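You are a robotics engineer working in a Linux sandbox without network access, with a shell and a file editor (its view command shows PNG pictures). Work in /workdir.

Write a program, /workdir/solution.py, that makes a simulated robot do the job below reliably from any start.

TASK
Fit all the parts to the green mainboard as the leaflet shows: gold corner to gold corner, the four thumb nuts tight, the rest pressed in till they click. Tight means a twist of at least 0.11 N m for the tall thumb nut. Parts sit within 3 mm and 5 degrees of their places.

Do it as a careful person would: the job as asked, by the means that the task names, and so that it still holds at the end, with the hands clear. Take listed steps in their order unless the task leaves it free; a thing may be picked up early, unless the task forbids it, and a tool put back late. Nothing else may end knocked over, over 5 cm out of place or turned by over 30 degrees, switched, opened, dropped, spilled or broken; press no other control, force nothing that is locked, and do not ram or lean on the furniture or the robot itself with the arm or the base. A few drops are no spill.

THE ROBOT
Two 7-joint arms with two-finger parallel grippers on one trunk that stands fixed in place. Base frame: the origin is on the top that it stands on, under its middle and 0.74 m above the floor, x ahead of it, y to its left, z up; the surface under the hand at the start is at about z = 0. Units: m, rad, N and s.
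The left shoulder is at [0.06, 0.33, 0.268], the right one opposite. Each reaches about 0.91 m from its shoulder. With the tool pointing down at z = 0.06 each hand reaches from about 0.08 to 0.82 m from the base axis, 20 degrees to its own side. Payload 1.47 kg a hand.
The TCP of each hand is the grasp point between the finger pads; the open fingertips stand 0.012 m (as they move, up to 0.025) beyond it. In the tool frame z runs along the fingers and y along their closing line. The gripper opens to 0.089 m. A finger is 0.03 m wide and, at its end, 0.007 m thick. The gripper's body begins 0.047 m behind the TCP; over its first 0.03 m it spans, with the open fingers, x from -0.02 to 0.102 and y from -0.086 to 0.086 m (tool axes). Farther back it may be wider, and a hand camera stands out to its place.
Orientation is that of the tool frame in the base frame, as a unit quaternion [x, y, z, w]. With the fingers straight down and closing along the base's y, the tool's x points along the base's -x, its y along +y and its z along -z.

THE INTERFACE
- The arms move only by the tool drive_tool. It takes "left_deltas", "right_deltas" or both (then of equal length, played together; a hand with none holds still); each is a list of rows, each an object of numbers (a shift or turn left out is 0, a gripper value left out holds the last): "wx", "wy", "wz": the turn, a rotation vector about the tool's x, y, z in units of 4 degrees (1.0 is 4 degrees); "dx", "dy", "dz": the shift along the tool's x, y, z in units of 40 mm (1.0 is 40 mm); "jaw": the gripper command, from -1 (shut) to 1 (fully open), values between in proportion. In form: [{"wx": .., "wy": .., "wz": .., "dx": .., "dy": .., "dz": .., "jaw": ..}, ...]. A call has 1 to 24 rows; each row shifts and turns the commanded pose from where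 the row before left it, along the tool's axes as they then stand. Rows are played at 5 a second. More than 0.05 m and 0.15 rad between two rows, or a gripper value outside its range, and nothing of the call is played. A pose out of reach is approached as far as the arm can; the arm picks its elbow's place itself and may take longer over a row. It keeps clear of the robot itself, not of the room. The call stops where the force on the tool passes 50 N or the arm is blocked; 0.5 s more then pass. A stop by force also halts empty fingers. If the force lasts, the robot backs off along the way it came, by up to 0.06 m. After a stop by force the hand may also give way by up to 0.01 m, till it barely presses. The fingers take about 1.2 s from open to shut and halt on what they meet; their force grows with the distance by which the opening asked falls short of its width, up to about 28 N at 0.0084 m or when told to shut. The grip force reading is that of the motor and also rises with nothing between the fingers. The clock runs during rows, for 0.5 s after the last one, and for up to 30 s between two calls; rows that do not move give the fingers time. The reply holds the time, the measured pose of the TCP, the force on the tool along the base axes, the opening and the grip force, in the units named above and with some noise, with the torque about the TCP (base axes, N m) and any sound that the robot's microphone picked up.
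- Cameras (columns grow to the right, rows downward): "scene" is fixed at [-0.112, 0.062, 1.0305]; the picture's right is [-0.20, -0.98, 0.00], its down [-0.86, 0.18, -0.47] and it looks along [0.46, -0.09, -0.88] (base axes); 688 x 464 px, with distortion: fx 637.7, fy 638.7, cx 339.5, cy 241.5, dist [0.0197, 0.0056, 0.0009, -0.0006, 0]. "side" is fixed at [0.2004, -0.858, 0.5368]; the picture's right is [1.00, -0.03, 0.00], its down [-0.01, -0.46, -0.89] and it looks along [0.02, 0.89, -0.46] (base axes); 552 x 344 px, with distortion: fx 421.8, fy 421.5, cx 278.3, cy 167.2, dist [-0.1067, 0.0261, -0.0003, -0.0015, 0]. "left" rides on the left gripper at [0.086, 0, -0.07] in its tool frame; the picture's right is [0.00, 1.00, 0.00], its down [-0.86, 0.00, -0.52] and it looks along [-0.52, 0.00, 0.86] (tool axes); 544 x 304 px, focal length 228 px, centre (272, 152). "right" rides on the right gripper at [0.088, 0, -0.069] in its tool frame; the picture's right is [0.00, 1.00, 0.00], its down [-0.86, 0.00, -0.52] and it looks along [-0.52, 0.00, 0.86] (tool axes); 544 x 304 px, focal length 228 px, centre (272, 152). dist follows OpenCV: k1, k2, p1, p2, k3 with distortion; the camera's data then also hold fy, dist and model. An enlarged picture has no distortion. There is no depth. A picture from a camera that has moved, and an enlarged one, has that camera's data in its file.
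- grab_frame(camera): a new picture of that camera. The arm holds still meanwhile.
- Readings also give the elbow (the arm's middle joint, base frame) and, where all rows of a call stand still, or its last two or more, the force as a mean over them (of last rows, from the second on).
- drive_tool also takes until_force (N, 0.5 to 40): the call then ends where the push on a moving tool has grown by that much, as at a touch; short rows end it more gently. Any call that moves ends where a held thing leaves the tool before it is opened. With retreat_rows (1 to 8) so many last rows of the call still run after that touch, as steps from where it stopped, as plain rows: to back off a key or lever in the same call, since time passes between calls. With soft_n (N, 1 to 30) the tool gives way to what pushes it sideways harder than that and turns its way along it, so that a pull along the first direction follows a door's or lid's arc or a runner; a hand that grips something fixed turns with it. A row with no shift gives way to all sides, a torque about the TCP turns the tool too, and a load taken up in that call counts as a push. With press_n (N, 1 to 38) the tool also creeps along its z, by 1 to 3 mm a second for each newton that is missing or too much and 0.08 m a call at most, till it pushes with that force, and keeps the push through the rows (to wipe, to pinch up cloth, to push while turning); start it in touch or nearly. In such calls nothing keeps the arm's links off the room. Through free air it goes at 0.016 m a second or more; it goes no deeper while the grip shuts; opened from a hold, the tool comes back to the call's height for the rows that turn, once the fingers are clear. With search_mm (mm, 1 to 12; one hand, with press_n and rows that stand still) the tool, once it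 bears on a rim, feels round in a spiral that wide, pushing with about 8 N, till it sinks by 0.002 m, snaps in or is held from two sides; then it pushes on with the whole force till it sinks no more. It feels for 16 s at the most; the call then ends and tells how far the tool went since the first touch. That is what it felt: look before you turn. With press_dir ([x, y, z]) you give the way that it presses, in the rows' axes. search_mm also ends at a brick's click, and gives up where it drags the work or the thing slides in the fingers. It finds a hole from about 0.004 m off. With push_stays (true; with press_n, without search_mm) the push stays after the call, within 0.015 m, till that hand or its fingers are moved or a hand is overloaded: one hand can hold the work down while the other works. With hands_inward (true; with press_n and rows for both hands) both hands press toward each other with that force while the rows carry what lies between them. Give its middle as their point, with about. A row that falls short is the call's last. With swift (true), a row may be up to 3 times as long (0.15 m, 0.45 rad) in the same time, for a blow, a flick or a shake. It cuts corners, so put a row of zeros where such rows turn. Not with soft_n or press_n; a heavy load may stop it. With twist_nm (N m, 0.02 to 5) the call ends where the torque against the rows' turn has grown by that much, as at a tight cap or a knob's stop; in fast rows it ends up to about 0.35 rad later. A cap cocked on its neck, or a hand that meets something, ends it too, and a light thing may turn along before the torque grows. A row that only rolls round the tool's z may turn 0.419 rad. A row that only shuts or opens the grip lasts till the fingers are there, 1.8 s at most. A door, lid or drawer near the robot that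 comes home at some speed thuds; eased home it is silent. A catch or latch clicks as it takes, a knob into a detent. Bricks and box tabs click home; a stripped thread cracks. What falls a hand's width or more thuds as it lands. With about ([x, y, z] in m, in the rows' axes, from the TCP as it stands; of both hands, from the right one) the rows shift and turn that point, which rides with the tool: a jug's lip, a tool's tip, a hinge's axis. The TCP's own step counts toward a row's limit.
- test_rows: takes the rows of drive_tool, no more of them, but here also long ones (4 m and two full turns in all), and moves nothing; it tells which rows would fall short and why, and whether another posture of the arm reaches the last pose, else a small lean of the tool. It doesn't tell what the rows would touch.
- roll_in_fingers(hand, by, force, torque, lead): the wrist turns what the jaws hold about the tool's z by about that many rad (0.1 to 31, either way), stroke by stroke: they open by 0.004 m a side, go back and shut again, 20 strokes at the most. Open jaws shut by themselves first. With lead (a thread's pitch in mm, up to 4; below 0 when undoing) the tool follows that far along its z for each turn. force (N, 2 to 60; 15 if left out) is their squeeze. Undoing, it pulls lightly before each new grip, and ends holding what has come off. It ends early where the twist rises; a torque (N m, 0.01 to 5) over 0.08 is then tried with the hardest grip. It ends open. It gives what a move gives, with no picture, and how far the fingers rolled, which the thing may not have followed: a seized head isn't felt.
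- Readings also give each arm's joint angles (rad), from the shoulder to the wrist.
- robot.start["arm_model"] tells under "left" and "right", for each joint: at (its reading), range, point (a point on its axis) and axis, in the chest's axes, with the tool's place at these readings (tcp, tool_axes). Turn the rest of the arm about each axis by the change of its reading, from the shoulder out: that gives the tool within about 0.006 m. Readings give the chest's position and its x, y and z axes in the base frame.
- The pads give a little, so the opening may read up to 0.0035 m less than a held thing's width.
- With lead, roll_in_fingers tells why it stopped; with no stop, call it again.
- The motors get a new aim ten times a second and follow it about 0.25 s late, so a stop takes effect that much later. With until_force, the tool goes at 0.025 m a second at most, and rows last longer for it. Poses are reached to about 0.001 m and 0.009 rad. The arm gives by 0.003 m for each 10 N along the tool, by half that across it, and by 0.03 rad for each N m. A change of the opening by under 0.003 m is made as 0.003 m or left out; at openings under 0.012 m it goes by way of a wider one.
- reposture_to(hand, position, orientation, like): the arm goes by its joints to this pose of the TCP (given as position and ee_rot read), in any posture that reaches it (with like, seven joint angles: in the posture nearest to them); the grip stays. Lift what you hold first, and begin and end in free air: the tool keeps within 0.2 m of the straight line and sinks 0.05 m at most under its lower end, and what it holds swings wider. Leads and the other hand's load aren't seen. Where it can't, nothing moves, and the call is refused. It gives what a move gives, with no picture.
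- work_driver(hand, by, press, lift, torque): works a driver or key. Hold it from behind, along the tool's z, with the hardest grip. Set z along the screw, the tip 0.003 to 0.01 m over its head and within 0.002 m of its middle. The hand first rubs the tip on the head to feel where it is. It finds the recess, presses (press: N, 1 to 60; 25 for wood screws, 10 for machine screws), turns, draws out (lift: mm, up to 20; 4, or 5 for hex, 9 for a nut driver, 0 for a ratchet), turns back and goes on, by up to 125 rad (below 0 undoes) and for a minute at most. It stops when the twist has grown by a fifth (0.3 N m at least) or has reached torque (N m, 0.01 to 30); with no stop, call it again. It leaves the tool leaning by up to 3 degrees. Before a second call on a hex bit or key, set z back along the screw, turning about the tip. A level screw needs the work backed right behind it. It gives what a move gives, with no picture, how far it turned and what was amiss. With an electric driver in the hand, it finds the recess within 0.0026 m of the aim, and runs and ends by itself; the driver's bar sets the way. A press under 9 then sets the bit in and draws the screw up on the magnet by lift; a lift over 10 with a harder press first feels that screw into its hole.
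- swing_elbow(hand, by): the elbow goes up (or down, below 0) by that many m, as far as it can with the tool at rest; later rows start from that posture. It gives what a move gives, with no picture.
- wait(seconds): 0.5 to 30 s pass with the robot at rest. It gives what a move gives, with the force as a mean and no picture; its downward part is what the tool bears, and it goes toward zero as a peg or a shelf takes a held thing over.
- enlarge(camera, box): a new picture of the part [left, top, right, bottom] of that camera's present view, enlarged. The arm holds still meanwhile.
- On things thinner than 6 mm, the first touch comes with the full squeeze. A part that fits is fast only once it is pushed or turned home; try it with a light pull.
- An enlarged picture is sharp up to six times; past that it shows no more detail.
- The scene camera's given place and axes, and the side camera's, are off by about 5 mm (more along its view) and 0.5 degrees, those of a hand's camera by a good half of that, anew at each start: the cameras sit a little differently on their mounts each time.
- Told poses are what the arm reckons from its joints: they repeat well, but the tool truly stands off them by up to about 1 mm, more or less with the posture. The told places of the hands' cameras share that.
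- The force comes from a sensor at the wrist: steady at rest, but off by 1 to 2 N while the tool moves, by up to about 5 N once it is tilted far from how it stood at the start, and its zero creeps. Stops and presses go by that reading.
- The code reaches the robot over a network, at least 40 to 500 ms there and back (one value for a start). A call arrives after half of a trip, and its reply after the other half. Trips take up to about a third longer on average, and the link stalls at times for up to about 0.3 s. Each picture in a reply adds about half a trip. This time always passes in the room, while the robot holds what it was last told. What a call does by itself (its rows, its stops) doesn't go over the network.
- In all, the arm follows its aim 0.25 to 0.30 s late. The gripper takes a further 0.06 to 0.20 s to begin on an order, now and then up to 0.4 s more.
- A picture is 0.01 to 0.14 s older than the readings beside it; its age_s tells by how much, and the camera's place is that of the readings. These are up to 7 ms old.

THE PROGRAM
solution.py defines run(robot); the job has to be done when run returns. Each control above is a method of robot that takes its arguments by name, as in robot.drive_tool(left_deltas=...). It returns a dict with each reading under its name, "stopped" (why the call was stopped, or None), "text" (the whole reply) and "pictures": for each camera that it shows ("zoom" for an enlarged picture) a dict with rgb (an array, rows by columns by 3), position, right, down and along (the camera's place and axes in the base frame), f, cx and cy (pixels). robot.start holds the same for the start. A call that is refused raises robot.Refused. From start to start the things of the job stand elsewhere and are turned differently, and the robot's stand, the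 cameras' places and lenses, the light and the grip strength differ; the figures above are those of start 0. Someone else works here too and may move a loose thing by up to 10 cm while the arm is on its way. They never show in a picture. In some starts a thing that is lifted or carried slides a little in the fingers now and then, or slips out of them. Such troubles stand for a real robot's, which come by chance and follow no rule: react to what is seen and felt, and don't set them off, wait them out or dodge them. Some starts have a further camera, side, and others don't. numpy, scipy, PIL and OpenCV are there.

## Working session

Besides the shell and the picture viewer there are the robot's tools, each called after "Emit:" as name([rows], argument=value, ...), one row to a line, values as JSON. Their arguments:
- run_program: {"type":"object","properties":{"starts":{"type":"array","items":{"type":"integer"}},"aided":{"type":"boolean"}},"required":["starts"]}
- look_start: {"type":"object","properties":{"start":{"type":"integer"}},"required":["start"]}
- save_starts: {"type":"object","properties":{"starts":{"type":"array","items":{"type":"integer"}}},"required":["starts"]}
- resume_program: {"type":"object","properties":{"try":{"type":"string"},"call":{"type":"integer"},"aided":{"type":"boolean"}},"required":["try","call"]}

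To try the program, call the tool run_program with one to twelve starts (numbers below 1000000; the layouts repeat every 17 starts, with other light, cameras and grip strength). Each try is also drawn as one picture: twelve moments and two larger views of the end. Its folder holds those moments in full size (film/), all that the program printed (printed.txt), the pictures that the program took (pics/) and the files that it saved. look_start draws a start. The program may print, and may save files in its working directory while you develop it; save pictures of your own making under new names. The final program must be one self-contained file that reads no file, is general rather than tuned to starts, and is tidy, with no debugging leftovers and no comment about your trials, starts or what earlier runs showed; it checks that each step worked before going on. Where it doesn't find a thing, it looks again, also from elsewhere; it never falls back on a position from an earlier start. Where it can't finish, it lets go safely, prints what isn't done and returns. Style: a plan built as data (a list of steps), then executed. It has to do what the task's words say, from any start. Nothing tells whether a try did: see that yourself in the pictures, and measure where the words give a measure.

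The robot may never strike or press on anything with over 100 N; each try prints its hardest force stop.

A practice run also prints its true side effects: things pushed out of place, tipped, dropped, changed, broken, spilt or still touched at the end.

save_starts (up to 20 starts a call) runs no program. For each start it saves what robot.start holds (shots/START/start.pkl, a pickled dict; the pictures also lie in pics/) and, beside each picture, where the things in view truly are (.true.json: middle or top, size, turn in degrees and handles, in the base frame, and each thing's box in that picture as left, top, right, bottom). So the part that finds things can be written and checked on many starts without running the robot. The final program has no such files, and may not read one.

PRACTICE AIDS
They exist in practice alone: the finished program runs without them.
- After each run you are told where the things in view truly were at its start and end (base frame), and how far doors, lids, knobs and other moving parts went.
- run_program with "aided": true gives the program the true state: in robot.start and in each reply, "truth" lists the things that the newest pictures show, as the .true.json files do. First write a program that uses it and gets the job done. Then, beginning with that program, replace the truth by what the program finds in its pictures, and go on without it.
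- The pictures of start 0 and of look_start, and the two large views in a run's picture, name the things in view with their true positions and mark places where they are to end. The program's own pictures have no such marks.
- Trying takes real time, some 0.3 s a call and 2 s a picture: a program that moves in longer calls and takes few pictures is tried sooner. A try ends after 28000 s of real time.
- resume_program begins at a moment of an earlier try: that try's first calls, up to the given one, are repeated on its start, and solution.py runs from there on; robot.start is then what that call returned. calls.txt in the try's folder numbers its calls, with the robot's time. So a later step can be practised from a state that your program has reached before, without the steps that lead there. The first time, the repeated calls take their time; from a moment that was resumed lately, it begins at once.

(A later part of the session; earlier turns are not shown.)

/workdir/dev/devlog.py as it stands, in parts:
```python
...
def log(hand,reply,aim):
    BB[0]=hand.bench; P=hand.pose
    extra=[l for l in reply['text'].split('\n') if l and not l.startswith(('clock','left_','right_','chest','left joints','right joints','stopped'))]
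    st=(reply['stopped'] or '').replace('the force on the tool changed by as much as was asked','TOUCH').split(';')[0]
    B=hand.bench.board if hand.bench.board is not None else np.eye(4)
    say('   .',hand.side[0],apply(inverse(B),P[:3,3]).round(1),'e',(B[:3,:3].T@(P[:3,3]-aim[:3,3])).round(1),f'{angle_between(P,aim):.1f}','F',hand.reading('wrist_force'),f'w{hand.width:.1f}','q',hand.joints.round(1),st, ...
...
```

```bash
cd /workdir; sed -n '/===== 0/,$p' runs/016_start11/log.txt | sed 's/ q \[[^]]*\]//' | cut -c1-230 | head -170
```

```text
[94|38] ===== 0 clock 94.2 pic 21
[94|38] VIEW left 1.9 1
[100|38]    . l [-293.7  -43.2  131.8] e [ 0.3 -0.7 -0.3] 0.4 F [-0.3  0.   0.6] w88.7  
[100|38] VIEW left 2.2 1
[104|38]    . l [-286.5  -65.1  136.8] e [-0.  -0.8 -0.3] 0.3 F [ 0.  -0.1  0.4] w88.7  
[104|39] PIN processor [0.58 0.57 0.56 0.55 0.55 0.55] -> 0.58 [-289.9  -79.7   21.9] r[ 2.9 -0.5  0.3]
[104|41] PIN memory stick [0.49 0.32 0.31 0.29 0.28 0.25] -> 0.51 [-247.2  -47.1   12.7] r[0.4 0.6 0. ]
[104|41] PICK left c2.7 ['Site', 'Site'] tilt 12/15 38.0 [50.0, 47.0] [ 0.  -7.6  3.5]
[109|41]    . l [-286.5  -65.1  136.8] e [-0.  -0.8 -0.3] 0.2 F [ 0.  -0.3  0.5] w50.0  
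[111|41]    . l [-290.3  -71.3  102.3] e [-0.1 -0.5  0. ] 0.2 F [-0.1  0.   0.4] w50.0  
[111|42] CONFIRM 0.60 [0.62 0.95 1.  ] [-0.24  0.15  0.05]
[114|42]    . l [-289.7  -80.6   59. ] e [ 0.4  2.  10.5] 0.2 F [-0.9 -0.1  2. ] w50.0 stopped in row 14 (left hand): TOUCH 
[115|42]    . l [-289.7  -80.5   59.1] e [0.  0.1 0.1] 0.1 F [-0.6 -0.3  1.5] w50.0  
[117|42]    . l [-290.2  -68.9  113.1] e [-0.4  0.2  0.3] 0.1 F [-0.6  0.   0.3] w50.0  
[117|42] SETBACK the fingers did not get round the processor 24
[117|42] VIEW left 1.8 1
[119|42]    . l [-300.3  -66.5  146.9] e [-0.  -0.6  0.7] 0.2 F [-0.1  0.   0.4] w50.0  
[119|42] VIEW left 2.0 1
[121|42]    . l [-219.1  -49.8  205.2] e [-0.1 -0.   0.3] 0.4 F [-0.2  0.2  0.4] w50.0  
[121|43] PIN processor [0.5  0.5  0.48 0.47 0.47 0.46] -> 0.56 [-290.3  -79.4   21.5] r[-0.4  0.7  0. ]
[121|43] PIN memory stick [0.73 0.73] -> 0.73 [-247.3  -47.1   11.8] r[0.  0.3 0.1]
[121|44] PICK left c3.0 ['Site', 'Site'] tilt 16/15 38.0 [50.0, 47.0] [ 0.  -7.6  3.5]
[124|44]    . l [-219.2  -49.8  205. ] e [-0.2 -0.   0.1] 0.2 F [-0.1  0.   0.2] w50.0  
[126|44]    . l [-289.8  -66.4  101.6] e [-0.2 -0.8  0.2] 0.3 F [0.1 0.2 0.7] w50.0  
[126|44] CONFIRM 0.61 [0.63 0.95 1.  ] [-0.15 -0.09  0.03]
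[129|44]    . l [-290.3  -77.6   58.5] e [-0.4  3.  10.1] 0.4 F [-0.3  0.   0.4] w50.0 stopped in row 13 (left hand): TOUCH 
[130|44]    . l [-290.4  -77.4   58.7] e [-0.1  0.2  0.2] 0.3 F [-0.2 -0.1  0.3] w50.0  
[132|44]    . l [-289.5  -62.9  112.9] e [ 0.4 -0.1  1.4] 0.3 F [-0.2 -0.1  0.5] w50.0  
[132|44] SETBACK the fingers did not get round the processor 27
[132|44] VIEW left 1.8 1
[134|44]    . l [-300.4  -65.4  146.1] e [-0.1 -0.1 -0.1] 0.1 F [-0.3 -0.4  0.9] w50.0  
[134|44] VIEW left 2.0 1
[136|44]    . l [-273.7  -74.6  145.9] e [ 0.4 -0.2 -0.3] 0.2 F [-0.2 -0.2  0.7] w50.0  
[136|46] PIN processor [0.5  0.5  0.49 0.47 0.47 0.35] -> 0.50 [-290.2  -79.2   22. ] r[  1.4   0.2 -89.4]
[136|46] PIN memory stick [0.63 0.63] -> 0.63 [-247.1  -47.5   11.6] r[0.  0.6 0. ]
[136|46] PICK left c3.2 ['Site', 'Site'] tilt 15/15 38.0 [50.0, 47.0] [ 0.  -7.6  3.5]
[139|46]    . l [-273.7  -74.6  146.3] e [ 0.4 -0.2  0.1] 0.2 F [-0.3  0.   0.7] w50.0  
[140|46]    . l [-291.3  -66.1  101.6] e [-0.3  0.1 -0. ] 0.1 F [-0.1 -0.1  0.6] w50.0  
[140|46] CONFIRM 0.63 [0.65 0.96 1.  ] [ 0.1   0.05 -0.01]
[145|46]    . l [-290.3  -81.2   49.5] e [ 0.1 -0.7  0.9] 0.2 F [ 0.2 -0.2  0.6] w50.0  
[147|46]    . l [-290.3  -81.1   49.6] e [ 0.1 -0.6  1. ] 0.2 F [ 0.3 -0.3  0.9] w37.6  
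[148|46]    . l [-290.6  -80.7   62.9] e [-0.2 -0.2  0.3] 0.2 F [-0.2 -0.1  0. ] w37.6  
[150|46]    . l [-290.1  -80.7   92.9] e [ 0.3 -0.2  0.3] 0.1 F [-0.3  0.  -0.1] w37.6  
[153|46]    . l [-132.7   76.8  245.5] e [-0.5  0.  -0.8] 0.3 F [-0.2 -0.4  0.2] w37.6  
[156|46]    . l [ 31.4 -41.6  78.3] e [0.4 0.4 0.4] 0.4 F [ 0.  -0.3  0.1] w37.6  
[156|47] VIEW right 5.1 2
[158|47]    . r [545.2 -77.2 445. ] e [-0.7  0.2 -0.4] 0.1 F [-0.5  0.1  0. ] w88.7  
[160|47]    . r [305.   -9.2 382.7] e [-0.8  0.  -0.8] 0.3 F [-0.1 -0.2 -0.4] w88.7  
[162|47]    . r [ 103.4 -162.4  286.6] e [-0.6 -0.2 -0.4] 0.3 F [-0.3 -0.1 -0.1] w88.7  
[162|47] INSPECT 0.57 0.59 [array([0.6 , 0.93, 0.94]), array([0.63, 0.91, 0.6 ])] moved [-0.07  0.76 -1.  ] [ 0.51 -1.75  0.08] [ 32.  -39.8  51.1] r[-1.6  0.2 -0.4] 32
[162|47] SEAT 0.4008202537401645 47.0
[164|47]    . l [ 30.6 -42.9  78.2] e [ 0.6 -0.2  0.2] 0.2 F [-0.2 -0.5  0.3] w37.6  
[166|47]    . l [ 29.7 -42.4  66.3] e [-0.3  0.3  0.2] 0.1 F [0.1 0.  0.4] w37.6  
[166|47] ANCHOR [-0.2  -0.08  0.18] 0.02
[166|47] ANCHOR [-0.32 -0.8  -0.23] 0.00
[166|47] INSPECT 0.53 0.54 [array([0.53, 0.94, 0.94]), array([0.58, 0.92, 0.58])] moved [-0.14  0.12  0.64] [ 0.15  2.   -0.45] [ 30.7 -39.7  39. ] r[1.9 0.3 0.5] 34
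[168|47]    . l [ 31.  -41.6  64.9] e [1.1 0.1 0.4] 0.2 F [ 0.  -0.1  0.3] w37.6  
[171|48]    . l [ 30.3 -41.5  60.6] e [0.4 0.2 7. ] 0.2 F [-0.2  0.2  1.7] w37.6 stopped in row 9 (left hand): TOUCH 
[171|48] DOWN [0.48 1.02 0.24] [ 31.4 -39.7  33.2] r[0.2 0.1 0. ] 2.8999999999999986
[172|48]    . l [ 30.2 -41.5  60.5] e [-0.1  0.  -0.1] 0.0 F [0.1 0.  0.7] w47.3  
[174|48]    . l [ 29.5 -27.4 114. ] e [-0.4 -0.2  0.3] 0.1 F [-0.3 -0.4  0.2] w47.3  
[174|48] ANCHOR [-0.05  0.06  0.1 ] 0.02
[174|48] ANCHOR [-0.36 -0.78 -0.17] 0.02
[174|48] CHECK processor 0.62 [ 31.1 -39.8  33.1] r[-0.1 -0.1 -0.3] [0.18 0.86 0.37] False 36
[174|48] TRUTH new processor [ 30.7 -39.2  36. ] -90.0 0
[174|48] ===== 1 clock 174.0 pic 36
[177|48]    . l [-311.4   21.3  380.5] e [-0.2 -0.2  0.5] 0.3 F [-0.1 -0.3  0. ] w47.3  
[177|48] VIEW right 1.3 1
[180|48]    . r [269.4 120.8 142.2] e [ 0.   0.3 -0.2] 0.2 F [-0.3  0.4  0.2] w88.7  
[180|48] VIEW right 1.2 1
[183|48]    . r [267.  136.3 141.6] e [-0.4  0.   0.1] 0.2 F [-0.6  0.2  0.2] w88.7  
[183|49] PIN blue heat sink [0.68 0.67 0.52 0.5  0.49 0.44] -> 0.80 [259.3 120.6  10.2] r[   0.4   -0.6 -171.1]
[183|49] PIN licence key [0.54 0.54] -> 0.54 [261.3  84.6  11. ] r[ -0.6   0.2 178. ]
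[183|50] PICK right c0.8 ['Site', 'Site'] tilt 0/0 40.0 [52.0, 49.0] [0.  3.  7.6]
[186|50]    . r [267.  136.1 141.6] e [-0.4 -0.2  0.1] 0.2 F [-0.5  0.2  0.2] w52.0  
[188|50]    . r [259.3 118.5  96.3] e [-0.   0.2 -0.4] 0.2 F [-0.9  0.2  0. ] w52.0  
[188|50] CONFIRM 0.84 [0.85 0.98 0.99] [-0.39  0.15  0.17]
[192|50]    . r [259.3 117.6  42. ] e [-0.1  0.1  0.3] 0.1 F [-0.6  0.3  0.1] w52.0  
[194|50]    . r [259.3 117.7  42. ] e [-0.1  0.2  0.3] 0.1 F [-0.7  0.2  0.2] w39.9  
[195|50]    . r [259.8 117.7  55.8] e [0.4 0.2 0.1] 0.1 F [-0.5  0.3 -0.4] w39.9  
[197|50]    . r [259.7 117.9  85.7] e [0.3 0.4 0. ] 0.1 F [-0.9  0.1 -0.4] w39.9  
[199|50]    . r [-51.6  63.4 120. ] e [-0.2  0.2  0. ] 0.3 F [-0.7  0.1  0. ] w39.9  
[200|50]    . r [-51.3  62.8  80. ] e [-0.3 -0.4 -0.1] 0.3 F [-0.6  0.1 -0.2] w39.9  
[200|50] VIEW left 3.5 1
[202|50]    . l [-163.8  132.8  147.8] e [0.8 0.8 0. ] 0.1 F [-0.2 -0.4  1. ] w47.3  
[202|51] INSPECT 0.67 0.66 [array([0.6 , 0.96, 0.69]), array([0.74, 0.94, 0.97])] moved [-0.12  0.56 -0.39] [ 0.6  -0.71  0.27] [-50.7  65.5  48.8] r[  0.8   0.9 179.9] 41
[202|51] SEAT 0.0 49.0
[204|51]    . r [-51.8  63.4  80.3] e [-0.   0.3  0.1] 0.2 F [-0.7  0.2 -0.4] w39.9  
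[206|51]    . r [-52.   63.5  68.9] e [-0.2  0.4  0.2] 0.2 F [-0.3  0.  -0.2] w39.9  
[206|51] ANCHOR [-0.3   0.07 -0.07] 0.03
[206|51] ANCHOR [-0.03  0.08  0.03] 0.01
[206|51] INSPECT 0.72 0.71 [array([0.77, 0.94, 0.68]), array([0.7 , 0.95, 0.98])] moved [ 0.17 -0.34  0.09] [-0.03  0.41 -0.31] [-51.7  66.6  37.4] r[  -0.2    0.4 -179.7] 43
[208|51]    . r [-51.2  63.3  66.7] e [ 0.2  0.2 -0.1] 0.4 F [-0.6  0.2  0. ] w39.9  
[211|51]    . r [-51.5  63.   62.5] e [-0.1 -0.1  8. ] 0.3 F [-0.5  0.2  1.1] w39.9 stopped in row 11 (right hand): TOUCH 
[211|51] DOWN [0.15 2.   0.32] [-51.2  66.   31. ] r[  -0.2    0.3 -179.7] 4.299999999999997
[215|51]    . r [-51.3  63.   62.5] e [-4.3  3.  15.5] 0.2 F [-0.9 -0.2  1.6] w39.9 stopped in row 17 (right hand): TOUCH 
[220|51]    . r [-51.2  62.8  60.8] e [-5.9  3.7 18.7] 0.5 F [-0.7 -0.3  0.7] w39.9 stopped in row 22 (right hand): TOUCH heard: snap
[221|51]    . r [-51.2  62.9  60.6] e [ 0.   0.1 -0.2] 0.7 F [-0.7  0.3  0.1] w48.8  
[224|51]    . r [-51.6  62.4 115.6] e [ 0.   0.  -0.2] 0.7 F [-0.9  0.3 -0.2] w48.8  
[224|51] ANCHOR [-0.35 -0.11 -0.07] 0.08
[224|51] ANCHOR [ 0.01 -0.01 -0.05] 0.02
[224|51] CHECK blue heat sink 0.78 [-50.8  66.   29.4] r[   0.2   -0.2 -179.9] [0.17 0.37 0.2 ] True 45
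[224|51] TRUTH blue heat sink [-51.1  67.   39. ] 90.0 0
[224|51] ===== 2 clock 223.6 pic 45
[226|51]    . l [-310.9   20.9  380.3] e [ 0.3 -0.6  0.3] 0.4 F [-0.3 -0.6  0.5] w47.3  
[226|51] VIEW right 1.2 1
[229|51]    . r [193.9  42.8 153.1] e [ 0.5 -0.2 -0.9] 0.3 F [-0.4  0.5 -0.1] w48.8  
[229|51] VIEW right 1.3 1
[232|51]    . r [212.3  61.3 150.7] e [-0.3 -0.3 -0.3] 0.2 F [-0.5  0.8  0.1] w48.8  
[232|52] PIN narrow heat sink [0.58 0.56 0.47 0.45 0.44 0.44] -> 0.64 [179.8  38.3  15.9] r[ 29.  108.  111.7]
[232|53] PIN boot module [0.53 0.53] -> 0.53 [173.3  84.7  10.8] r[   1.2    0.1 -179.8]
[232|53] PIN security module [0.61 0.62] -> 0.62 [264.4  51.5  15. ] r[ 84.9 -37.6 -33.3]
[232|54] PICK left c5.1 ['Site', 'Sharing'] tilt 2/90 22.0 [34.0, 32.0] [-5.8 -2.4 11. ]
[236|54]    . l [-310.8   21.3  380.4] e [ 0.4 -0.2  0.4] 0.3 F [-0.1 -0.1  0.7] w34.3  
[238|55]    . r [459.3 224.6 473.2] e [ 1.2 -0.   1.3] 0.2 F [-0.3  0.3 -0.7] w48.8  
[241|55]    . r [746.1 -45.7 785. ] e [-0.5  0.1  0.1] 0.2 F [-1.   1.1 -0.7] w48.8  
[244|55]    . r [ 708.6 -130.5  400.6] e [0.1 0.2 0.6] 0.3 F [-0.5  0.5 -0.1] w48.8  
[246|55]    . l [-89.9 153.6 261.5] e [0.7 0.2 0.3] 0.5 F [ 0.3 -0.2  0.7] w34.3  
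[247|55]    . l [188.8  42.8  93.9] e [-0.1  0.4  0.1] 0.1 F [ 0.2 -0.5  1. ] w34.3  
[247|55] CONFIRM 0.67 [0.68 0.97 0.99] [ 0.01 -0.07 -0.01]
[252|55]    . l [189.8  44.2  39.1] e [-0.1  0.   0.3] 0.2 F [ 0.  -0.5  0.7] w34.3  
[253|55]    . l [189.8  44.2  39.3] e [-0.1  0.   0.5] 0.1 F [ 0.  -0.5  0.7] w21.9  
[255|55]    . l [190.1  44.5  53.1] e [0.2 0.3 0.3] 0.2 F [-0.2 -0.2  0.2] w21.9  
[256|55]    . l [189.6  44.4  83. ] e [-0.3  0.2  0.2] 0.2 F [ 0.1 -0.3  0.5] w21.9  
[256|56] TAKE c1.7 tilt 15 58.0 [ 0.  -1.2 15.4]
[258|56]    . r [ 708.5 -130.3  400.4] e [0.  0.4 0.4] 0.2 F [-0.5  0.5 -0.1] w68.0  
[264|56]    . l [200.1  44.2 164.1] e [-0.1 -0.4  0.1] 0.1 F [-0.1  0.2  0.6] w21.9  
[264|56] SETBACK no room for the right hand to come near 48
[264|57] TAKE c1.7 tilt 15 58.0 [ 0.  -1.2 15.4]
[266|57]    . r [ 708.5 -130.3  400.3] e [0.  0.4 0.3] 0.2 F [-0.4  0.5 -0.1] w68.0  
[267|57]    . l [200.6  34.7 243.3] e [ 0.  -0.  -0.7] 0.3 F [ 0.1 -0.3  0.4] w21.9  
[270|57]    . r [295.2  -0.1 585.9] e [0.2 0.6 0.4] 0.4 F [-0.6  0.6 -1.2] w68.0  
[271|57]    . r [283.7  40.2 277.7] e [ 0.5 -0.  -0.3] 0.2 F [-0.6  0.3 -0.5] w68.0  
[271|57] INSPECT 0.54 0.58 [array([0.6 , 0.97, 0.81]), array([0.59, 0.91, 0.88])] moved [-1.88 -1.02  2.7 ] [9.62 0.28 0.1 ] [217.1  42.7 219.7] r[22.  22.  87.5] 50
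[274|57]    . r [264.   42.9 274. ] e [0.1 0.6 0.2] 0.1 F [-0.5  0.4 -0.7] w68.0  
[274|58] INSPECT 0.53 0.53 [array([0.57, 0.95, 0.82]), array([0.53, 0.89, 0.86])] moved [-0.32 -0.18 -0.04] [ 0.2  -0.42 -0.29] [217.3  42.8 219.8] r[21.8 21.9 88. ] 52
[278|58]    . r [239.9  43.4 248. ] e [-0.1  0.6 -0.4] 0.4 F [-0.5  0.4 -0.6] w68.0  
[280|58]    . r [240.2  42.2 248.1] e [ 0.2 -0.6 -0.3] 0.4 F [-3.7  0.7  0.7] w58.0  
[281|58]    . l [201.1  34.5 244.8] e [ 0.5 -0.2  0.8] 0.4 F [0.1 0.1 0.7] w32.0  
[284|58]    . l [156.7  34.5 277.6] e [-0.4 -0.6 -0.1] 0.2 F [ 0.2 -0.2  0.5] w32.0  
[288|58]    . l [-311.3   21.3  380. ] e [-0.1 -0.2 -0. ] 0.3 F [ 0.2 -0.3  0.7] w32.0  
[290|58]    . r [ 30.7 -90.9 104.5] e [-0.3  0.1  0.5] 0.3 F [-0.5  0.6 -0.2] w58.0  
[290|58] VIEW left 3.7 1
[292|58]    . l [-82.4 -30.9 157.5] e [0.4 0.1 0.2] 0.1 F [0.  0.1 0.6] w32.0  
[292|59] INSPECT 0.55 0.76 [array([0.8 , 0.92, 0.54]), array([0.79, 0.89, 1.  ])] moved [-0.9   0.09  2.97] [  0.2  -12.62  -0.22] [  31.3 -103.8   67.5] r[  -0.2  -19.7 -178.8] 54
[292|59] SEAT 0.0 67.0
[295|59]    . r [ 31.2 -93.1 106.7] e [0.3 0.2 0. ] 0.4 F [-0.5  0.4 -0.3] w58.0  
[298|59]    . r [ 30.9 -92.5  76.8] e [0.  0.8 0.3] 0.2 F [-0.5  0.4  0.1] w58.0  
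[298|59] ANCHOR [ 0.09  0.08 -0.17] 0.03
[298|59] ANCHOR [0.25 0.04 0.05] 0.01
[298|59] INSPECT 0.70 0.70 [array([0.71, 0.65, 0.58]), array([0.78, 0.98, 0.91])] moved [-0.11  0.21  0.29] [ 0.01  0.74 -0.09] [ 31.2 -96.9  37.3] r[  -0.2    1.5 -179.8] 56
[300|59]    . r [ 31.2 -91.7  74.1] e [ 0.6  1.3 -0.6] 0.3 F [-0.5  0.5  0. ] w58.0  
[303|59]    . r [ 30.5 -92.9  70.4] e [-0.1  0.1  8. ] 0.3 F [-1.1  0.2  1.1] w58.0 stopped in row 11 (right hand): TOUCH 
[303|59] DOWN [0.28 1.95 0.31] [ 30.9 -97.7  30.9] r[   0.2    0.4 -179.8] 4.299999999999997
[307|59]    . r [ 30.6 -93.2  69.8] e [-4.9  1.8 14.9] 0.4 F [-0.8  0.1  1. ] w58.0 stopped in row 15 (right hand): TOUCH 
[312|59]    . r [ 30.8 -93.1  62.7] e [-6.4  2.8 13.3] 0.8 F [-0.9  3.7 20.9] w58.0  heard: snap
[314|59]    . r [ 30.9 -93.2  62.6] e [-6.3  2.7 13.2] 0.8 F [-0.5  0.4  0. ] w66.8  
[317|59]    . r [ 37.9 -93.4 104.9] e [-0.1 -0.3  0.6] 0.7 F [-0.4  0.5  0. ] w66.8  
[317|59] ANCHOR [-0.07  0.51 -0.48] 0.03
[317|59] ANCHOR [0.4  1.04 0.01] 0.02
[317|59] CHECK narrow heat sink 0.70 [ 31.2 -98.8  29.3] r[   0.     0.2 -179.8] [0.87 0.28 0.22] True 58
[317|59] TRUTH narrow heat sink [ 31.5 -98.2  40. ] 90.0 0
[317|59] ===== 3 clock 317.1 pic 58
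[320|59]    . l [-311.5   21.4  380.8] e [-0.3 -0.1  0.8] 0.3 F [-0.1 -0.4  0.3] w32.0  
[320|59] VIEW right 1.2 1
[322|59]    . r [169.3 -37.1 235.1] e [-0.  -0.2 -0.4] 0.1 F [-0.3  0.4 -0.1] w66.8  
[322|59] VIEW right 1.3 1
[325|59]    . r [272.2 -14.9 219.9] e [ 0.5 -0.  -0.5] 0.2 F [-0.5  0.5 -0.3] w66.8  
[325|61] PIN copper heat sink [0.73 0.7  0.33 0.33 0.32 0.31] -> 0.73 [196.8 -55.   12.9] r[  1.    0.5 179.9]
[325|62] PIN thumb nut [0.47 0.46 0.43 0.42 0.33 0.29] -> 0.48 [245.7 -13.7  21.3] r[119.5 -53.9 122.1]
```

View /workdir/runs/016_start11/film.png

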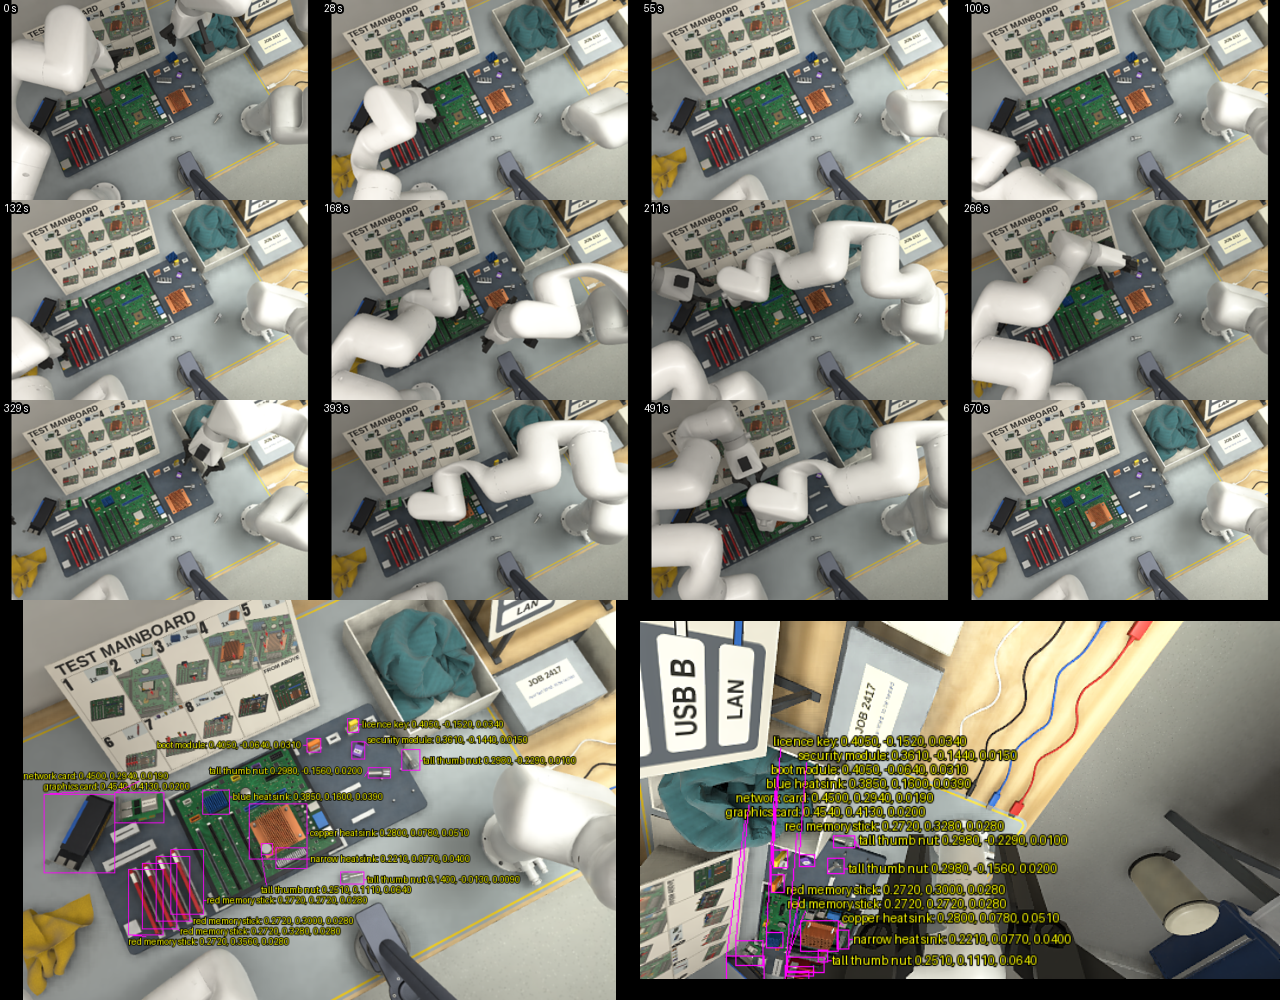

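```bash
cd /workdir; cat > lg.sh <<'E'
#!/bin/bash
# lg.sh run_start from [to]   compact log between step marks
sed -n "/===== $2 /,/===== ${3:-end} /p" /workdir/runs/${1%_*}_start${1#*_}/log.txt | sed 's/ q \[[^]]*\]//; s/  */ /g; s/\[ /[/g; s/ \]/]/g; s/array//g; s/stopped in row [0-9]* ([a-z]* hand)://; s/|[0-9]*\]/]/' | grep -v ' VIEW ' | cut -c1-${W:-200}
E
chmod +x lg.sh; ./lg.sh 016_11 3 | tail -n +8
```

```text
[330] . l [-311.2 21.7 380.3] e [-0. 0.2 0.3] 0.0 F [0.2 -0.5 0.5] w62.1 
[335] . r [403.9 18.2 544.5] e [0.3 0.1 -0.] 0.3 F [-0.4 0.1 -0.9] w66.8 
[337] . r [632.3 150.9 802.1] e [0. 0.2 -0.4] 0.3 F [-0.8 1.4 -0.8] w66.8 
[339] . r [574.8 113.1 816.8] e [-0.1 0.3 -0.8] 0.3 F [-0.9 0.9 -1.3] w66.8 
[342] . r [708.6 -129.8 400.3] e [0.1 0.9 0.3] 0.3 F [-0.6 0.4 -0.4] w66.8 
[344] . l [-59. 117. 258.3] e [-1. -0.2 -0.] 0.3 F [-0.5 -0.1 0.6] w62.1 
[346] . l [197. -55.8 101.5] e [-0.8 -0.7 -0.7] 0.5 F [0.1 -0.2 0.5] w62.1 
[346] CONFIRM 0.78 [0.8 0.96 0.99] [0.03 -0.18 -0.17]
[351] . l [196.3 -55.2 47.8] e [-1. -0.3 0.6] 0.1 F [-0.4 -0.4 0.8] w62.1 
[353] . l [196.6 -54.8 48.1] e [-0.7 0.1 0.9] 0.2 F [0.3 2.1 1.6] w50.0 
[355] . l [197.4 -55.2 61.1] e [0.1 -0.3 -0.1] 0.2 F [0. -0.3 -3.1] w50.0 
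[356] . l [197. -54.8 91.6] e [-0.3 0.1 0.4] 0.2 F [-0.2 -0.1 -3.] w50.0 
[357] . l [196.6 -54.8 131.3] e [-0.2 -0.2 -0.1] 0.1 F [-0.2 -0.1 -2.8] w50.0 
[360] . l [30.4 -38.9 119.2] e [-0.6 0.9 -0.2] 0.3 F [-0.2 -0.2 0.4] w21.9 stopped (left hand): the held thing left the tool 
[360] SETBACK the copper heat sink slipped out of the fingers 61
[362] . l [18.1 -46.6 256.1] e [0.3 -0.5 -0.1] 0.2 F [-0.2 -0.2 0.7] w0.0 
[362] SIGHT copper heat sink 0.54 [43.5 -35.3 28.] r[2. 2.1 -179.8]
[365] . l [44.1 -2.3 252.1] e [0.8 0.1 0.2] 0.2 F [0. -0.3 0.4] w0.0 
[368] . l [89.7 -102.6 237.2] e [0.3 -0.3 0.4] 0.3 F [-0.2 -0.3 0.8] w0.0 
[368] PIN copper heat sink [0.38 0.36 0.33 0.26 0.24 0.23] -> 0.57 [43.9 -36.7 43.6] r[29.3 0.5 -177.6]
[368] PICK right c1.1 ['Site', 'Site'] tilt 19/0 50.0 [62.0, 59.0] [0. 0. 11.4]
[372] . r [708.5 -131. 399.8] e [0. -0.3 -0.2] 0.3 F [-0.4 0.5 0.1] w62.1 
[374] . l [-311.1 21.2 380.2] e [0.1 -0.3 0.2] 0.3 F [0. -0.1 0.6] w0.0 
[376] . r [616.5 112.6 596.7] e [-0.4 0.7 0.6] 0.1 F [-0.6 0.7 -0.2] w62.1 
[378] . r [326.2 95.6 849.6] e [-0.3 -0.1 0.2] 0.3 F [-0.6 1. -0.8] w62.1 
[380] . r [76.5 179.3 470.8] e [1.7 0.7 0.7] 0.4 F [-0.6 0.2 -0.7] w62.1 
[383] . r [15.3 -36.3 127.5] e [0.3 0.9 -0.2] 0.3 F [-0.1 0.6 0.4] w62.1 
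[383] CONFIRM 0.77 [0.79 0.95 1.] [-0.37 0.06 -0.]
[388] . r [32.4 -37.1 76.5] e [-0.4 0.2 0.8] 0.4 F [-0.2 0.6 0.5] w62.1 
[390] . r [32.5 -36.9 76.6] e [-0.3 0.4 0.9] 0.2 F [-0.3 0.5 0.4] w50.0 
[391] . r [32.9 -36.4 89.8] e [0.1 0.9 0.1] 0.1 F [-0.4 0.6 -3.2] w50.0 
[393] . r [32.4 -37.1 120.1] e [-0.4 0.2 0.4] 0.1 F [-0.4 0.4 -3.4] w50.0 
[394] . r [30.5 -39.5 159.] e [-0.2 0.1 -0.2] 0.3 F [0.1 1.4 -3.7] w50.0 
[395] . r [30.9 -39.8 119.7] e [-0.1 -0.2 0.3] 0.3 F [-0.3 0.3 -3.1] w50.0 
[397] . l [-86.6 30.9 176.8] e [0.1 -0.2 -0.4] 0.3 F [-0.4 0. 1.1] w0.0 
[397] INSPECT 0.66 0.66 [([0.58, 0.95, 0.76]), ([0.74, 0.93, 0.92])] moved [0.5 0.01 -0.41] [-0.01 0.21 -0.2] [30.9 -39.4 85.] r[-0.3 0.3 -179.8] 67
[397] SEAT 0.0 59.0
[399] . r [30.9 -39.7 119.5] e [-0.1 0.4 -0.] 0.4 F [-0.4 0.3 -3.1] w50.0 
[402] . r [31.1 -40.2 88.1] e [0.1 -0.1 0.2] 0.4 F [-0.5 0.3 -3.5] w50.0 
[402] ANCHOR [-0.17 0.45 -0.25] 0.02
[402] ANCHOR [0.19 0.73 0.32] 0.07
[402] INSPECT 0.63 0.62 [([0.48, 0.97, 0.75]), ([0.74, 0.99, 0.9])] moved [-0.25 -0.61 -0.11] [0.31 0.04 0.07] [30.3 -40.3 53.7] r[-0.8 0.4 -179.9] 69
[404] . r [31.7 -39.1 85.7] e [0.2 0.7 -0.1] 0.1 F [-0.7 0.2 -3.6] w50.0 
[409] . r [31.3 -40. 72.] e [-0.2 -0.2 6.4] 0.1 F [-0.3 0.5 -2.5] w50.0  TOUCH 
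[409] DOWN [0.27 0.36 0.13] [30.8 -40.2 37.6] r[0.1 0. -179.9] 12.199999999999996
[410] . r [31.3 -40. 72.1] e [-0. 0. 0.1] 0.1 F [-0.4 0.2 -0.2] w59.7 
[412] . r [31.4 -40.3 127.8] e [0.3 -0.5 0.8] 0.1 F [-0.5 0.3 -0.1] w59.7 
[412] ANCHOR [-0.13 0.42 -0.26] 0.02
[412] ANCHOR [0.23 0.78 0.42] 0.07
[412] CHECK copper heat sink 0.69 [30.8 -40. 37.2] r[0.3 0.1 -179.9] [0.25 0.04 0.23] False 71
[412] TRUTH copper heat sink [30.7 -39.2 52.] -90.0 0
[412] ===== 4 clock 412.5 pic 71
[418] . l [-311. 21.5 380.6] e [0.2 -0. 0.6] 0.5 F [-0.3 -0.4 0.6] w0.0 
[420] . r [290.4 -175.7 127.4] e [0.3 -0.2 -0.1] 0.5 F [-0.6 0.5 0.] w59.7 
[422] . r [340.1 -116.9 183.8] e [0.5 -0.1 -0.4] 0.3 F [-0.9 0.6 -0.1] w59.7 
[422] PIN thumb nut [0.5 0.46 0.44 0.42 0.4 0.37] -> 0.54 [285.2 -195.4 5.] r[95.7 57.6 129.3]
[422] PICK left c5.0 ['Site', 'Sharing'] tilt 9/75 11.0 [23.0, 21.0] [0. 0. 5.6]
[427] . l [-310.5 21.6 380.] e [0.7 0.1 -0.] 0.2 F [-0.1 -0.3 0.4] w22.8 
[428] . r [339.6 -117.2 283.7] e [0.3 0.1 0.1] 0.3 F [-0.5 0.4 0.1] w59.7 
[430] . r [708.7 -130.8 400.2] e [0.2 -0.1 0.2] 0.5 F [-0.6 0.3 0.3] w59.7 
[433] . l [-9.1 122.5 236.] e [0.4 -0.1 -0.] 0.3 F [0. -0.3 1.1] w22.8 
[435] . l [294.1 -181. 84.5] e [0.4 -0.2 -0.1] 0.2 F [-0.1 -0.3 0.7] w22.8 
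[435] CONFIRM 0.54 [0.54 0.99 1.] [-0.08 0.65 -0.07]
[439] . l [291.7 -189.4 30.4] e [0.9 -0.1 0.1] 0.2 F [-0.2 -0.3 0.8] w22.8 
[441] . l [291.8 -189.5 30.6] e [1. -0.2 0.3] 0.1 F [-0.5 -0.2 1.1] w10.0 
[443] . l [291.5 -189.3 44.7] e [0.7 0. 0.4] 0.2 F [-0.4 -0.8 0.6] w10.0 
[444] . l [291.6 -189.1 74.7] e [0.8 0.2 0.4] 0.1 F [-0.3 -0.3 0.6] w10.0 
[444] TAKE c0.7 tilt 0 20.0 [-0. 0. 30.8]
[447] . r [708.6 -130.9 400.1] e [0.1 -0.2 0.1] 0.2 F [-0.6 0.5 0.1] w29.6 
[453] . l [194.7 43.5 157.8] e [-0.1 -0.1 0.1] 0.2 F [-0.4 -0.5 0.8] w10.0 
[456] . r [378.8 -42.6 466.9] e [-0.6 -0.1 0.3] 0.3 F [-0.5 0.5 0.] w29.6 
[457] . r [273.4 67.8 215.9] e [-0.1 0.6 0.] 0.5 F [-0.4 0.4 -0.2] w29.6 
[457] INSPECT 0.51 0.54 [([0.51, 0.68, 0.46]), ([0.62, 0.98, 0.98])] moved [2.67 -0.97 -0.43] [1.01 0.64 -0.66] [203.2 32.8 134.] r[39.4 40.7 132.9] 76
[460] . r [261.5 62. 201.8] e [0.3 0. 0.3] 0.1 F [-0.4 0.5 -0.1] w29.6 
[460] INSPECT 0.53 0.52 [([0.54, 0.69, 0.47]), ([0.57, 0.96, 0.98])] moved [-0.54 -0.02 0.46] [0.14 -1.51 -0.52] [204.6 32.5 133.9] r[37.5 41.1 133.7] 78
[464] . r [240.1 51.2 177.4] e [0.4 -0.3 0.6] 0.4 F [-0.6 0.2 0.3] w29.6 
[465] . r [239.9 51.6 177.4] e [0.2 0.1 0.6] 0.2 F [1.7 0.3 0.1] w19.6 
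[467] . l [195. 43.7 157.9] e [0.2 0.1 0.2] 0.3 F [-0.7 -0.2 0.8] w21.3 
[469] . l [161. 60.4 198.7] e [-0.5 0. 0.6] 0.1 F [-0.5 -0.5 0.5] w21.3 
[472] . l [-311.3 21.1 380.] e [-0.1 -0.4 -0.] 0.4 F [-0.2 -0.6 0.5] w21.3 
[474] . r [-2.9 -69.6 147.4] e [-0. -0.5 -0.1] 0.2 F [-0.5 0.1 -0.1] w19.6 
[477] . l [0.6 63.3 179.4] e [-0.5 0.6 -0.] 0.4 F [-0.2 -0.1 1.2] w21.3 
[477] INSPECT 0.51 0.56 [([0.69, 0.97, 0.71]), ([0.52, 0.78, 0.85])] moved [-0.29 -1.67 -1.49] [-0.48 -1.39 -4.29] [-2.4 -70.8 89.8] r[0.6 -1.5 -55.7] 80
[477] SEAT 0.0 29.0
[479] . r [-1.9 -67. 147.4] e [-0.2 0.6 -0.1] 0.2 F [-0.4 0.2 -0.1] w19.6 
[482] . r [-2.1 -67.4 114.9] e [-0.4 0.2 -0.1] 0.3 F [-0.2 0.4 0.1] w19.6 
[482] ANCHOR [0.06 1.14 0.18] 0.02
[482] ANCHOR [-0.09 0.28 -0.41] 0.05
[482] INSPECT 0.48 0.48 [([0.81, 0.44, 0.67]), ([0.49, 0.62, 0.86])] moved [0.55 -0.05 -1.03] [-1.06 1.52 0.01] [-4.2 -67.5 58.2] r[1.1 1.4 -59.8] 82
[485] . r [-1.6 -67.9 112.6] e [-0.1 -0.5 0.6] 0.4 F [-0.5 0.2 0.] w19.6 
[488] . r [-1.2 -68.5 104.7] e [0.3 -1.1 9.8] 0.4 F [-0.3 -0.3 0.3] w19.6  TOUCH 
[488] DOWN [0.85 3.83 0.36] [-2.7 -69.8 48.] r[0.3 0.2 -59.8] 9.149999999999999
[489] . r [-2.1 -67.9 104.5] e [-0.9 0.6 -0.2] 0.5 F [-0.3 0.1 0.] w29.2 
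[491] . r [-0.7 -66.2 160.4] e [-0.5 0.9 0.7] 0.5 F [-0.4 0.2 0.] w29.2 
[491] ANCHOR [0.03 1.16 0.24] 0.02
[491] ANCHOR [-0.08 0.22 -0.32] 0.04
[491] CHECK thumb nut 0.46 [-2.9 -69.5 46.8] r[-0.5 -0.1 -60.] [0.47 2.65 0.49] False 84
[493] . r [-0.7 -66.1 160.2] e [-0.5 1. 0.5] 0.5 F [-0.4 0.3 -0.1] w29.2 
[496] . l [-310.8 22.4 380.2] e [0.4 0.9 0.2] 0.3 F [-0.3 -0.2 1.1] w21.3 
[497] . r [-3.3 -69.1 128.2] e [-0.3 -0.1 -0.6] 0.3 F [-0.6 0.2 -0.1] w29.2 
[499] . r [-3. -69.1 102.2] e [0. -0.1 -0.6] 0.2 F [-0.5 0.5 -0.2] w29.2 
[562] . r [-2.5 -68.3 99.7] e [0. 0. 0.] 0.0 F [-0.2 0.1 0.] w29.2 fingers rolled: 18.326|strokes: 7
[622] . r [-2.3 -68.6 97.2] e [0. 0. 0.] 0.0 F [-0.5 0.2 -0.3] w29.2 fingers rolled: 15.708|strokes: 6
[656] . r [-2.5 -68.5 96.1] e [0. 0. 0.] 0.0 F [-0.3 0.4 -0.1] w29.2 the twist at the wrist rose to the torque asked for heard: snap|fingers rolled: 4.032|strokes: 4
[658] . r [-2.2 -68.7 152.1] e [0.3 -0.2 1.] 0.1 F [-0.5 0.2 -0.2] w29.2 
[661] . l [-62.6 50. 160.7] e [-0.9 -0. 0.6] 0.2 F [0.3 -0.4 0.9] w21.3 
[661] ANCHOR [-0.14 0.56 -0.07] 0.01
[661] ANCHOR [0.1 -0.28 0.01] 0.03
[661] CHECK thumb nut 0.46 [-2.3 -69.1 43.8] r[0.3 -0.5 -60.] [0.72 -0.44 0.54] True 86
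[661] TRUTH tall thumb nut [337.7 -21.9 10.] -86.0 90
[661] TRUTH tall thumb nut [264.7 -21.7 20.] 155.0 90
[661] TRUTH tall thumb nut [-2.4 -68.1 64.] -135.0 0
[661] TRUTH tall thumb nut [121.4 -179.4 9.] -104.0 81
[661] ===== end clock 661.0 pic 86
```

```bash
cd /workdir; ./lg.sh 016_13 0 | grep -v '\. [lr] .*w[0-9.]* $' | grep -v ANCHOR
```

```text
[88] ===== 0 clock 87.5 pic 21
[96] PIN processor [0.56 0.55 0.55 0.55 0.55 0.53] -> 0.56 [-289.1 -79.5 21.3] r[1.1 0.6 -0.1]
[96] PIN memory stick [0.53 0.53] -> 0.53 [-250.5 -47.2 11.6] r[-0.3 8.5 0.1]
[96] PICK left c2.9 ['Site', 'Site'] tilt 14/15 38.0 [45.0, 47.0] [0. -7.6 3.5]
[102] CONFIRM 0.61 [0.64 0.92 1.] [-0.01 0.16 -0.]
[120] INSPECT 0.54 0.55 [([0.52, 0.89, 0.93]), ([0.68, 0.85, 0.56])] moved [-0.72 -1.36 0.1] [1.97 0.89 1.53] [29.5 -40.9 50.2] r[0.7 1.6 -2.] 26
[120] SEAT 0.24709630846942784 47.0
[123] INSPECT 0.56 0.56 [([0.54, 0.94, 0.93]), ([0.66, 0.86, 0.41])] moved [0.59 0.03 -0.81] [-1.05 -1.99 -0.98] [30.5 -39.2 39.3] r[-2. -0.9 1.1] 28
[128] . l [32.2 -41.3 59.6] e [0.2 0.1 6.8] 0.2 F [-0.4 -0.5 0.7] w37.7  TOUCH 
[128] DOWN [0.13 0.79 0.21] [31.1 -40. 33.] r[-0.1 0.2 0.1] 2.8999999999999986
[131] CHECK processor 0.59 [31.1 -39.7 33.2] r[-0.3 0.3 0.3] [0.34 0.97 0.55] False 30
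[131] TRUTH new processor [32.2 -39.4 36.] -90.0 0
[131] ===== 1 clock 130.9 pic 30
[138] PIN blue heat sink [0.68 0.64 0.55 0.54 0.45 0.42] -> 0.68 [289.3 27.2 12.1] r[-0.5 -0.6 -104.2]
[138] PIN licence key [0.6 0.6] -> 0.60 [261.5 84.3 11.2] r[1.3 0.1 -178.5]
[138] PICK right c0.8 ['Site', 'Site'] tilt 1/0 40.0 [52.0, 49.0] [0. 0. 7.6]
[146] CONFIRM 0.80 [0.81 0.97 0.99] [0.1 0.52 -0.31]
[164] INSPECT 0.48 0.60 [([0.72, 0.98, 0.93]), ([0.54, 0.87, 0.92])] moved [-1.44 -1.87 3.45] [-0.01 -2.59 -0.41] [-53. 63.5 45.1] r[-0.3 -4.2 -179.3] 35
[164] SEAT 0.0 49.0
[167] INSPECT 0.67 0.70 [([0.66, 0.96, 0.96]), ([0.76, 0.97, 0.94])] moved [-0.44 0.86 -0.56] [-0.14 1.93 0.44] [-49.8 65.7 38.] r[-0.4 -2.7 179.6] 37
[172] . r [-50.4 66.5 65.7] e [-0.5 -0.2 8.] 0.2 F [0. 0. 0.3] w40.0  TOUCH 
[172] DOWN [0.43 1.98 0.23] [-51.4 65.8 31.] r[0.2 0. -179.8] 4.299999999999997
[176] . r [-49.7 66.1 65.8] e [-3.8 2.6 15.6] 0.5 F [0.1 0.7 0.5] w40.0  TOUCH 
[181] . r [-49.5 66.4 64.] e [-5.7 4.3 18.6] 0.5 F [0.1 0.2 0.9] w40.0  TOUCH heard: snap
[184] CHECK blue heat sink 0.70 [-50.9 66.3 29.3] r[-0.2 0.4 -179.9] [0.29 0.33 0.35] True 39
[184] TRUTH blue heat sink [-49.6 66.8 39.] -90.0 0
[184] ===== 2 clock 184.3 pic 39
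[194] PIN narrow heat sink [0.56 0.54 0.44 0.43 0.42 0.41] -> 0.56 [193.3 24.1 10.6] r[0.1 -3.2 -179.9]
[194] PICK right c0.5 ['Site', 'Site'] tilt 1/0 12.0 [24.0, 21.0] [0. 0. 8.8]
[200] CONFIRM 0.81 [0.82 0.97 1.] [0.34 0.35 0.11]
[215] INSPECT 0.60 0.62 [([0.54, 0.98, 0.58]), ([0.83, 0.66, 0.93])] moved [0.82 -0.07 -0.28] [-0.18 0.47 0.43] [29.9 -97.1 49.6] r[0.5 -0.3 179.5] 44
[215] SEAT 0.0 21.0
[219] INSPECT 0.61 0.60 [([0.52, 0.93, 0.58]), ([0.78, 0.83, 1.])] moved [-0.31 0.15 0.25] [-0.51 1.12 -0.56] [31.1 -98. 37.] r[-1.6 0.9 -179.3] 46
[224] . r [31. -98.1 65.1] e [-0.5 -0.3 8.4] 0.5 F [-0.8 0.5 1.5] w11.8  TOUCH 
[224] DOWN [0.86 2.38 0.51] [30.2 -98.4 31.4] r[-0.7 -0.2 -179.8] 4.299999999999997
[225] INSPECT 0.71 0.71 [([0.71, 0.92, 0.57]), ([0.87, 0.73, 0.88])] moved [-0.83 -0.58 0.57] [0.68 -1.89 0.39] [33.2 -98.2 36.4] r[-3.6 0.6 179.1] 48
[229] . r [31.7 -98.3 65.] e [0.1 -0.8 7.7] 0.5 F [-1.2 0.3 0.2] w11.8  TOUCH 
[229] DOWN [1.01 1.69 0.54] [31.7 -98.8 30.7] r[-0.7 -0.3 179.8] 4.299999999999997
[232] . r [32. -98.2 64.8] e [-4.7 2.1 15.3] 0.2 F [-0.7 0.5 0.1] w11.8  TOUCH 
[236] . r [31.5 -98.6 63.3] e [-7.1 2.2 18.9] 0.3 F [-2.2 2.3 -2.6] w11.8  TOUCH heard: snap
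[239] CHECK narrow heat sink 0.78 [31.2 -98.6 29.2] r[0.2 0.5 -179.8] [0.64 0.22 0.35] True 50
[239] TRUTH narrow heat sink [33. -98.4 40.] -90.0 0
[239] ===== 3 clock 239.0 pic 50
[246] PIN copper heat sink [0.65 0.63 0.16 0. 0. 0.] -> 0.65 [303.9 -174.5 0.2] r[-0.5 -0.1 -160.2]
[246] PICK left c1.5 ['Site', 'Site'] tilt 15/15 50.0 [62.0, 59.0] [0. 6. 15.8]
[257] CONFIRM 0.77 [0.77 0.99 0.98] [1.32 0.9 -0.4]
[273] INSPECT 0.53 0.53 [([0.54, 0.98, 0.96]), ([0.53, 0.92, 0.72])] moved [0.35 -0.51 -0.08] [0.87 0.69 1.22] [30. -39.4 84.2] r[0.8 -1. 178.6] 55
[273] SEAT 0.0 59.0
[277] INSPECT 0.52 0.52 [([0.51, 0.98, 0.96]), ([0.53, 0.96, 0.71])] moved [-0.8 -0.23 0.16] [0.41 0.15 -0.19] [30.5 -41.3 53.5] r[-1. 0.3 -179.8] 57
[280] . l [31.5 -40.2 90.8] e [0.2 -0.7 21.3] 0.5 F [-0.4 -0.2 -2.] w50.0  TOUCH 
[280] DOWN [0.38 15.31 0.53] [31.1 -40.4 52.5] r[-0.3 0.7 -179.7] 12.199999999999996
[282] INSPECT 0.52 0.62 [([0.72, 0.98, 0.96]), ([0.5 , 0.97, 0.7])] moved [-0.5 -0.73 0.75] [-1.19 -0.64 -1.17] [31.1 -40.6 52.9] r[1.7 -1.2 -178.9] 59
[288] . l [32.7 -38.6 76.7] e [0.4 0.3 6.6] 0.6 F [0.6 -0.6 -2.1] w50.0  TOUCH 
[288] DOWN [0.53 0.57 0.64] [31.5 -39.9 37.8] r[0.5 -0.9 -180.] 12.199999999999996
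[291] CHECK copper heat sink 0.72 [31.6 -40.6 37.3] r[0.5 0. 179.9] [0.8 0.12 0.35] False 61
[291] TRUTH copper heat sink [33.2 -40.4 52.] 90.0 0
[291] ===== 4 clock 291.1 pic 61
[308] PIN thumb nut [0.63 0.56 0.54 0.51 0.35 0.35] -> 0.64 [184.6 -43.8 19.] r[8.7 -90.6 7.6]
[308] PICK right c5.9 ['Site', 'Sharing'] tilt 16/75 11.0 [23.0, 21.0] [1.1 -0. 5.6]
[328] CONFIRM 0.06 [0.07 0.73 1.] [-0.84 1.31 0.1]
[328] SETBACK the thumb nut is no longer as it was seen 64
[346] PIN thumb nut [0.56 0.55 0.55 0.33 0.3 0.29] -> 0.57 [136.7 -166.7 3.6] r[-97.6 61.4 -136.6]
[346] PIN thumb nut [0.33 0.26 0.24 0.23 0.2 0.19] -> 0.41 [166.6 -149.2 10.6] r[-61.6 -73.2 -73.5]
[346] PICK left c5.5 ['Site', 'Site'] tilt 39/45 20.0 [32.0, 29.0] [7.73 -2.07 26.6]
[352] SETBACK no room for the left hand to come near 66
[369] PIN thumb nut [0.54 0.53 0.46 0.43 0.36 0.34] -> 0.57 [162.4 -149.7 20.] r[-82.8 -43.7 -38.3]
[369] PIN thumb nut [0.54 0.55] -> 0.55 [138.3 -167.9 3.9] r[-91.8 65. -133.9]
[369] PICK right c4.7 ['Site', 'Sharing'] tilt 8/90 11.0 [23.0, 21.0] [-4.67 4.67 5.6]
[376] CONFIRM 0.71 [0.71 0.98 1.] [-0.04 0.49 -0.1]
[385] TAKE c0.7 tilt 0 20.0 [-0. 0. 28.]
[395] INSPECT 0.56 0.56 [([0.51, 0.98, 0.84]), ([0.64, 0.92, 0.64])] moved [1.35 -0.42 0.74] [-0.18 -2.59 -2.16] [235.8 -64.6 134.1] r[-32.4 -33.2 50.7] 71
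[397] INSPECT 0.59 0.59 [([0.56, 0.99, 0.83]), ([0.64, 0.92, 0.63])] moved [0.56 -0.01 -0.47] [-0.12 -0.32 -0.46] [236.4 -64.6 133.9] r[-31.9 -33. 51.] 73
[418] INSPECT 0.47 0.52 [([0.52, 0.63, 0.87]), ([0.72, 0.95, 0.59])] moved [-0.61 -0.95 -2.71] [-0.14 -2.96 -3.65] [-5. -70.1 90.7] r[-3.1 0.6 -56.1] 75
[418] SEAT 0.0 29.0
[423] INSPECT 0.42 0.42 [([0.5 , 0.47, 0.82]), ([0.73, 0.53, 0.56])] moved [1.24 -1.17 -0.37] [-1.42 -1.46 0.31] [-3.1 -68.7 57.5] r[-1.9 -1.1 -60.3] 77
[427] . l [-3.6 -71.1 97.9] e [-0.9 1.2 9.7] 0.5 F [4.8 -0.7 -0.1] w19.6  TOUCH 
[427] DOWN [1.07 3.71 0.5] [-3.6 -68.1 47.9] r[-0.1 -0.5 -60.1] 9.149999999999999
[431] CHECK thumb nut 0.50 [-3.1 -69.6 47.4] r[-0.8 0. -60.1] [0.6 3.21 0.74] False 79
[503] . r [-3.4 -70.5 101.] e [0. 0. 0.] 0.0 F [-0.6 0.6 -0.5] w29.6 fingers rolled: 18.326|strokes: 7
[563] . r [-2.8 -70.6 98.] e [0. 0. 0.] 0.0 F [-0.5 0.7 -0.6] w29.6 fingers rolled: 15.708|strokes: 6
[597] . r [-2.9 -70.5 97.7] e [0. 0. 0.] 0.0 F [-0.3 0.7 -0.6] w30.3 the twist at the wrist rose to the torque asked for heard: snap|fingers rolled: 4.049|strokes: 4
[602] CHECK thumb nut 0.52 [-2.8 -69.6 43.7] r[-0.9 -0.2 -60.] [0.66 -0.49 0.89] True 81
[602] TRUTH tall thumb nut [352.1 -75.1 10.] -66.0 90
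[602] TRUTH tall thumb nut [156.9 -177.7 9.] 59.0 81
[602] TRUTH tall thumb nut [-2.9 -70.3 64.] 121.0 0
[602] TRUTH tall thumb nut [219.2 -38.8 20.] -169.0 90
[602] ===== end clock 601.8 pic 81
```

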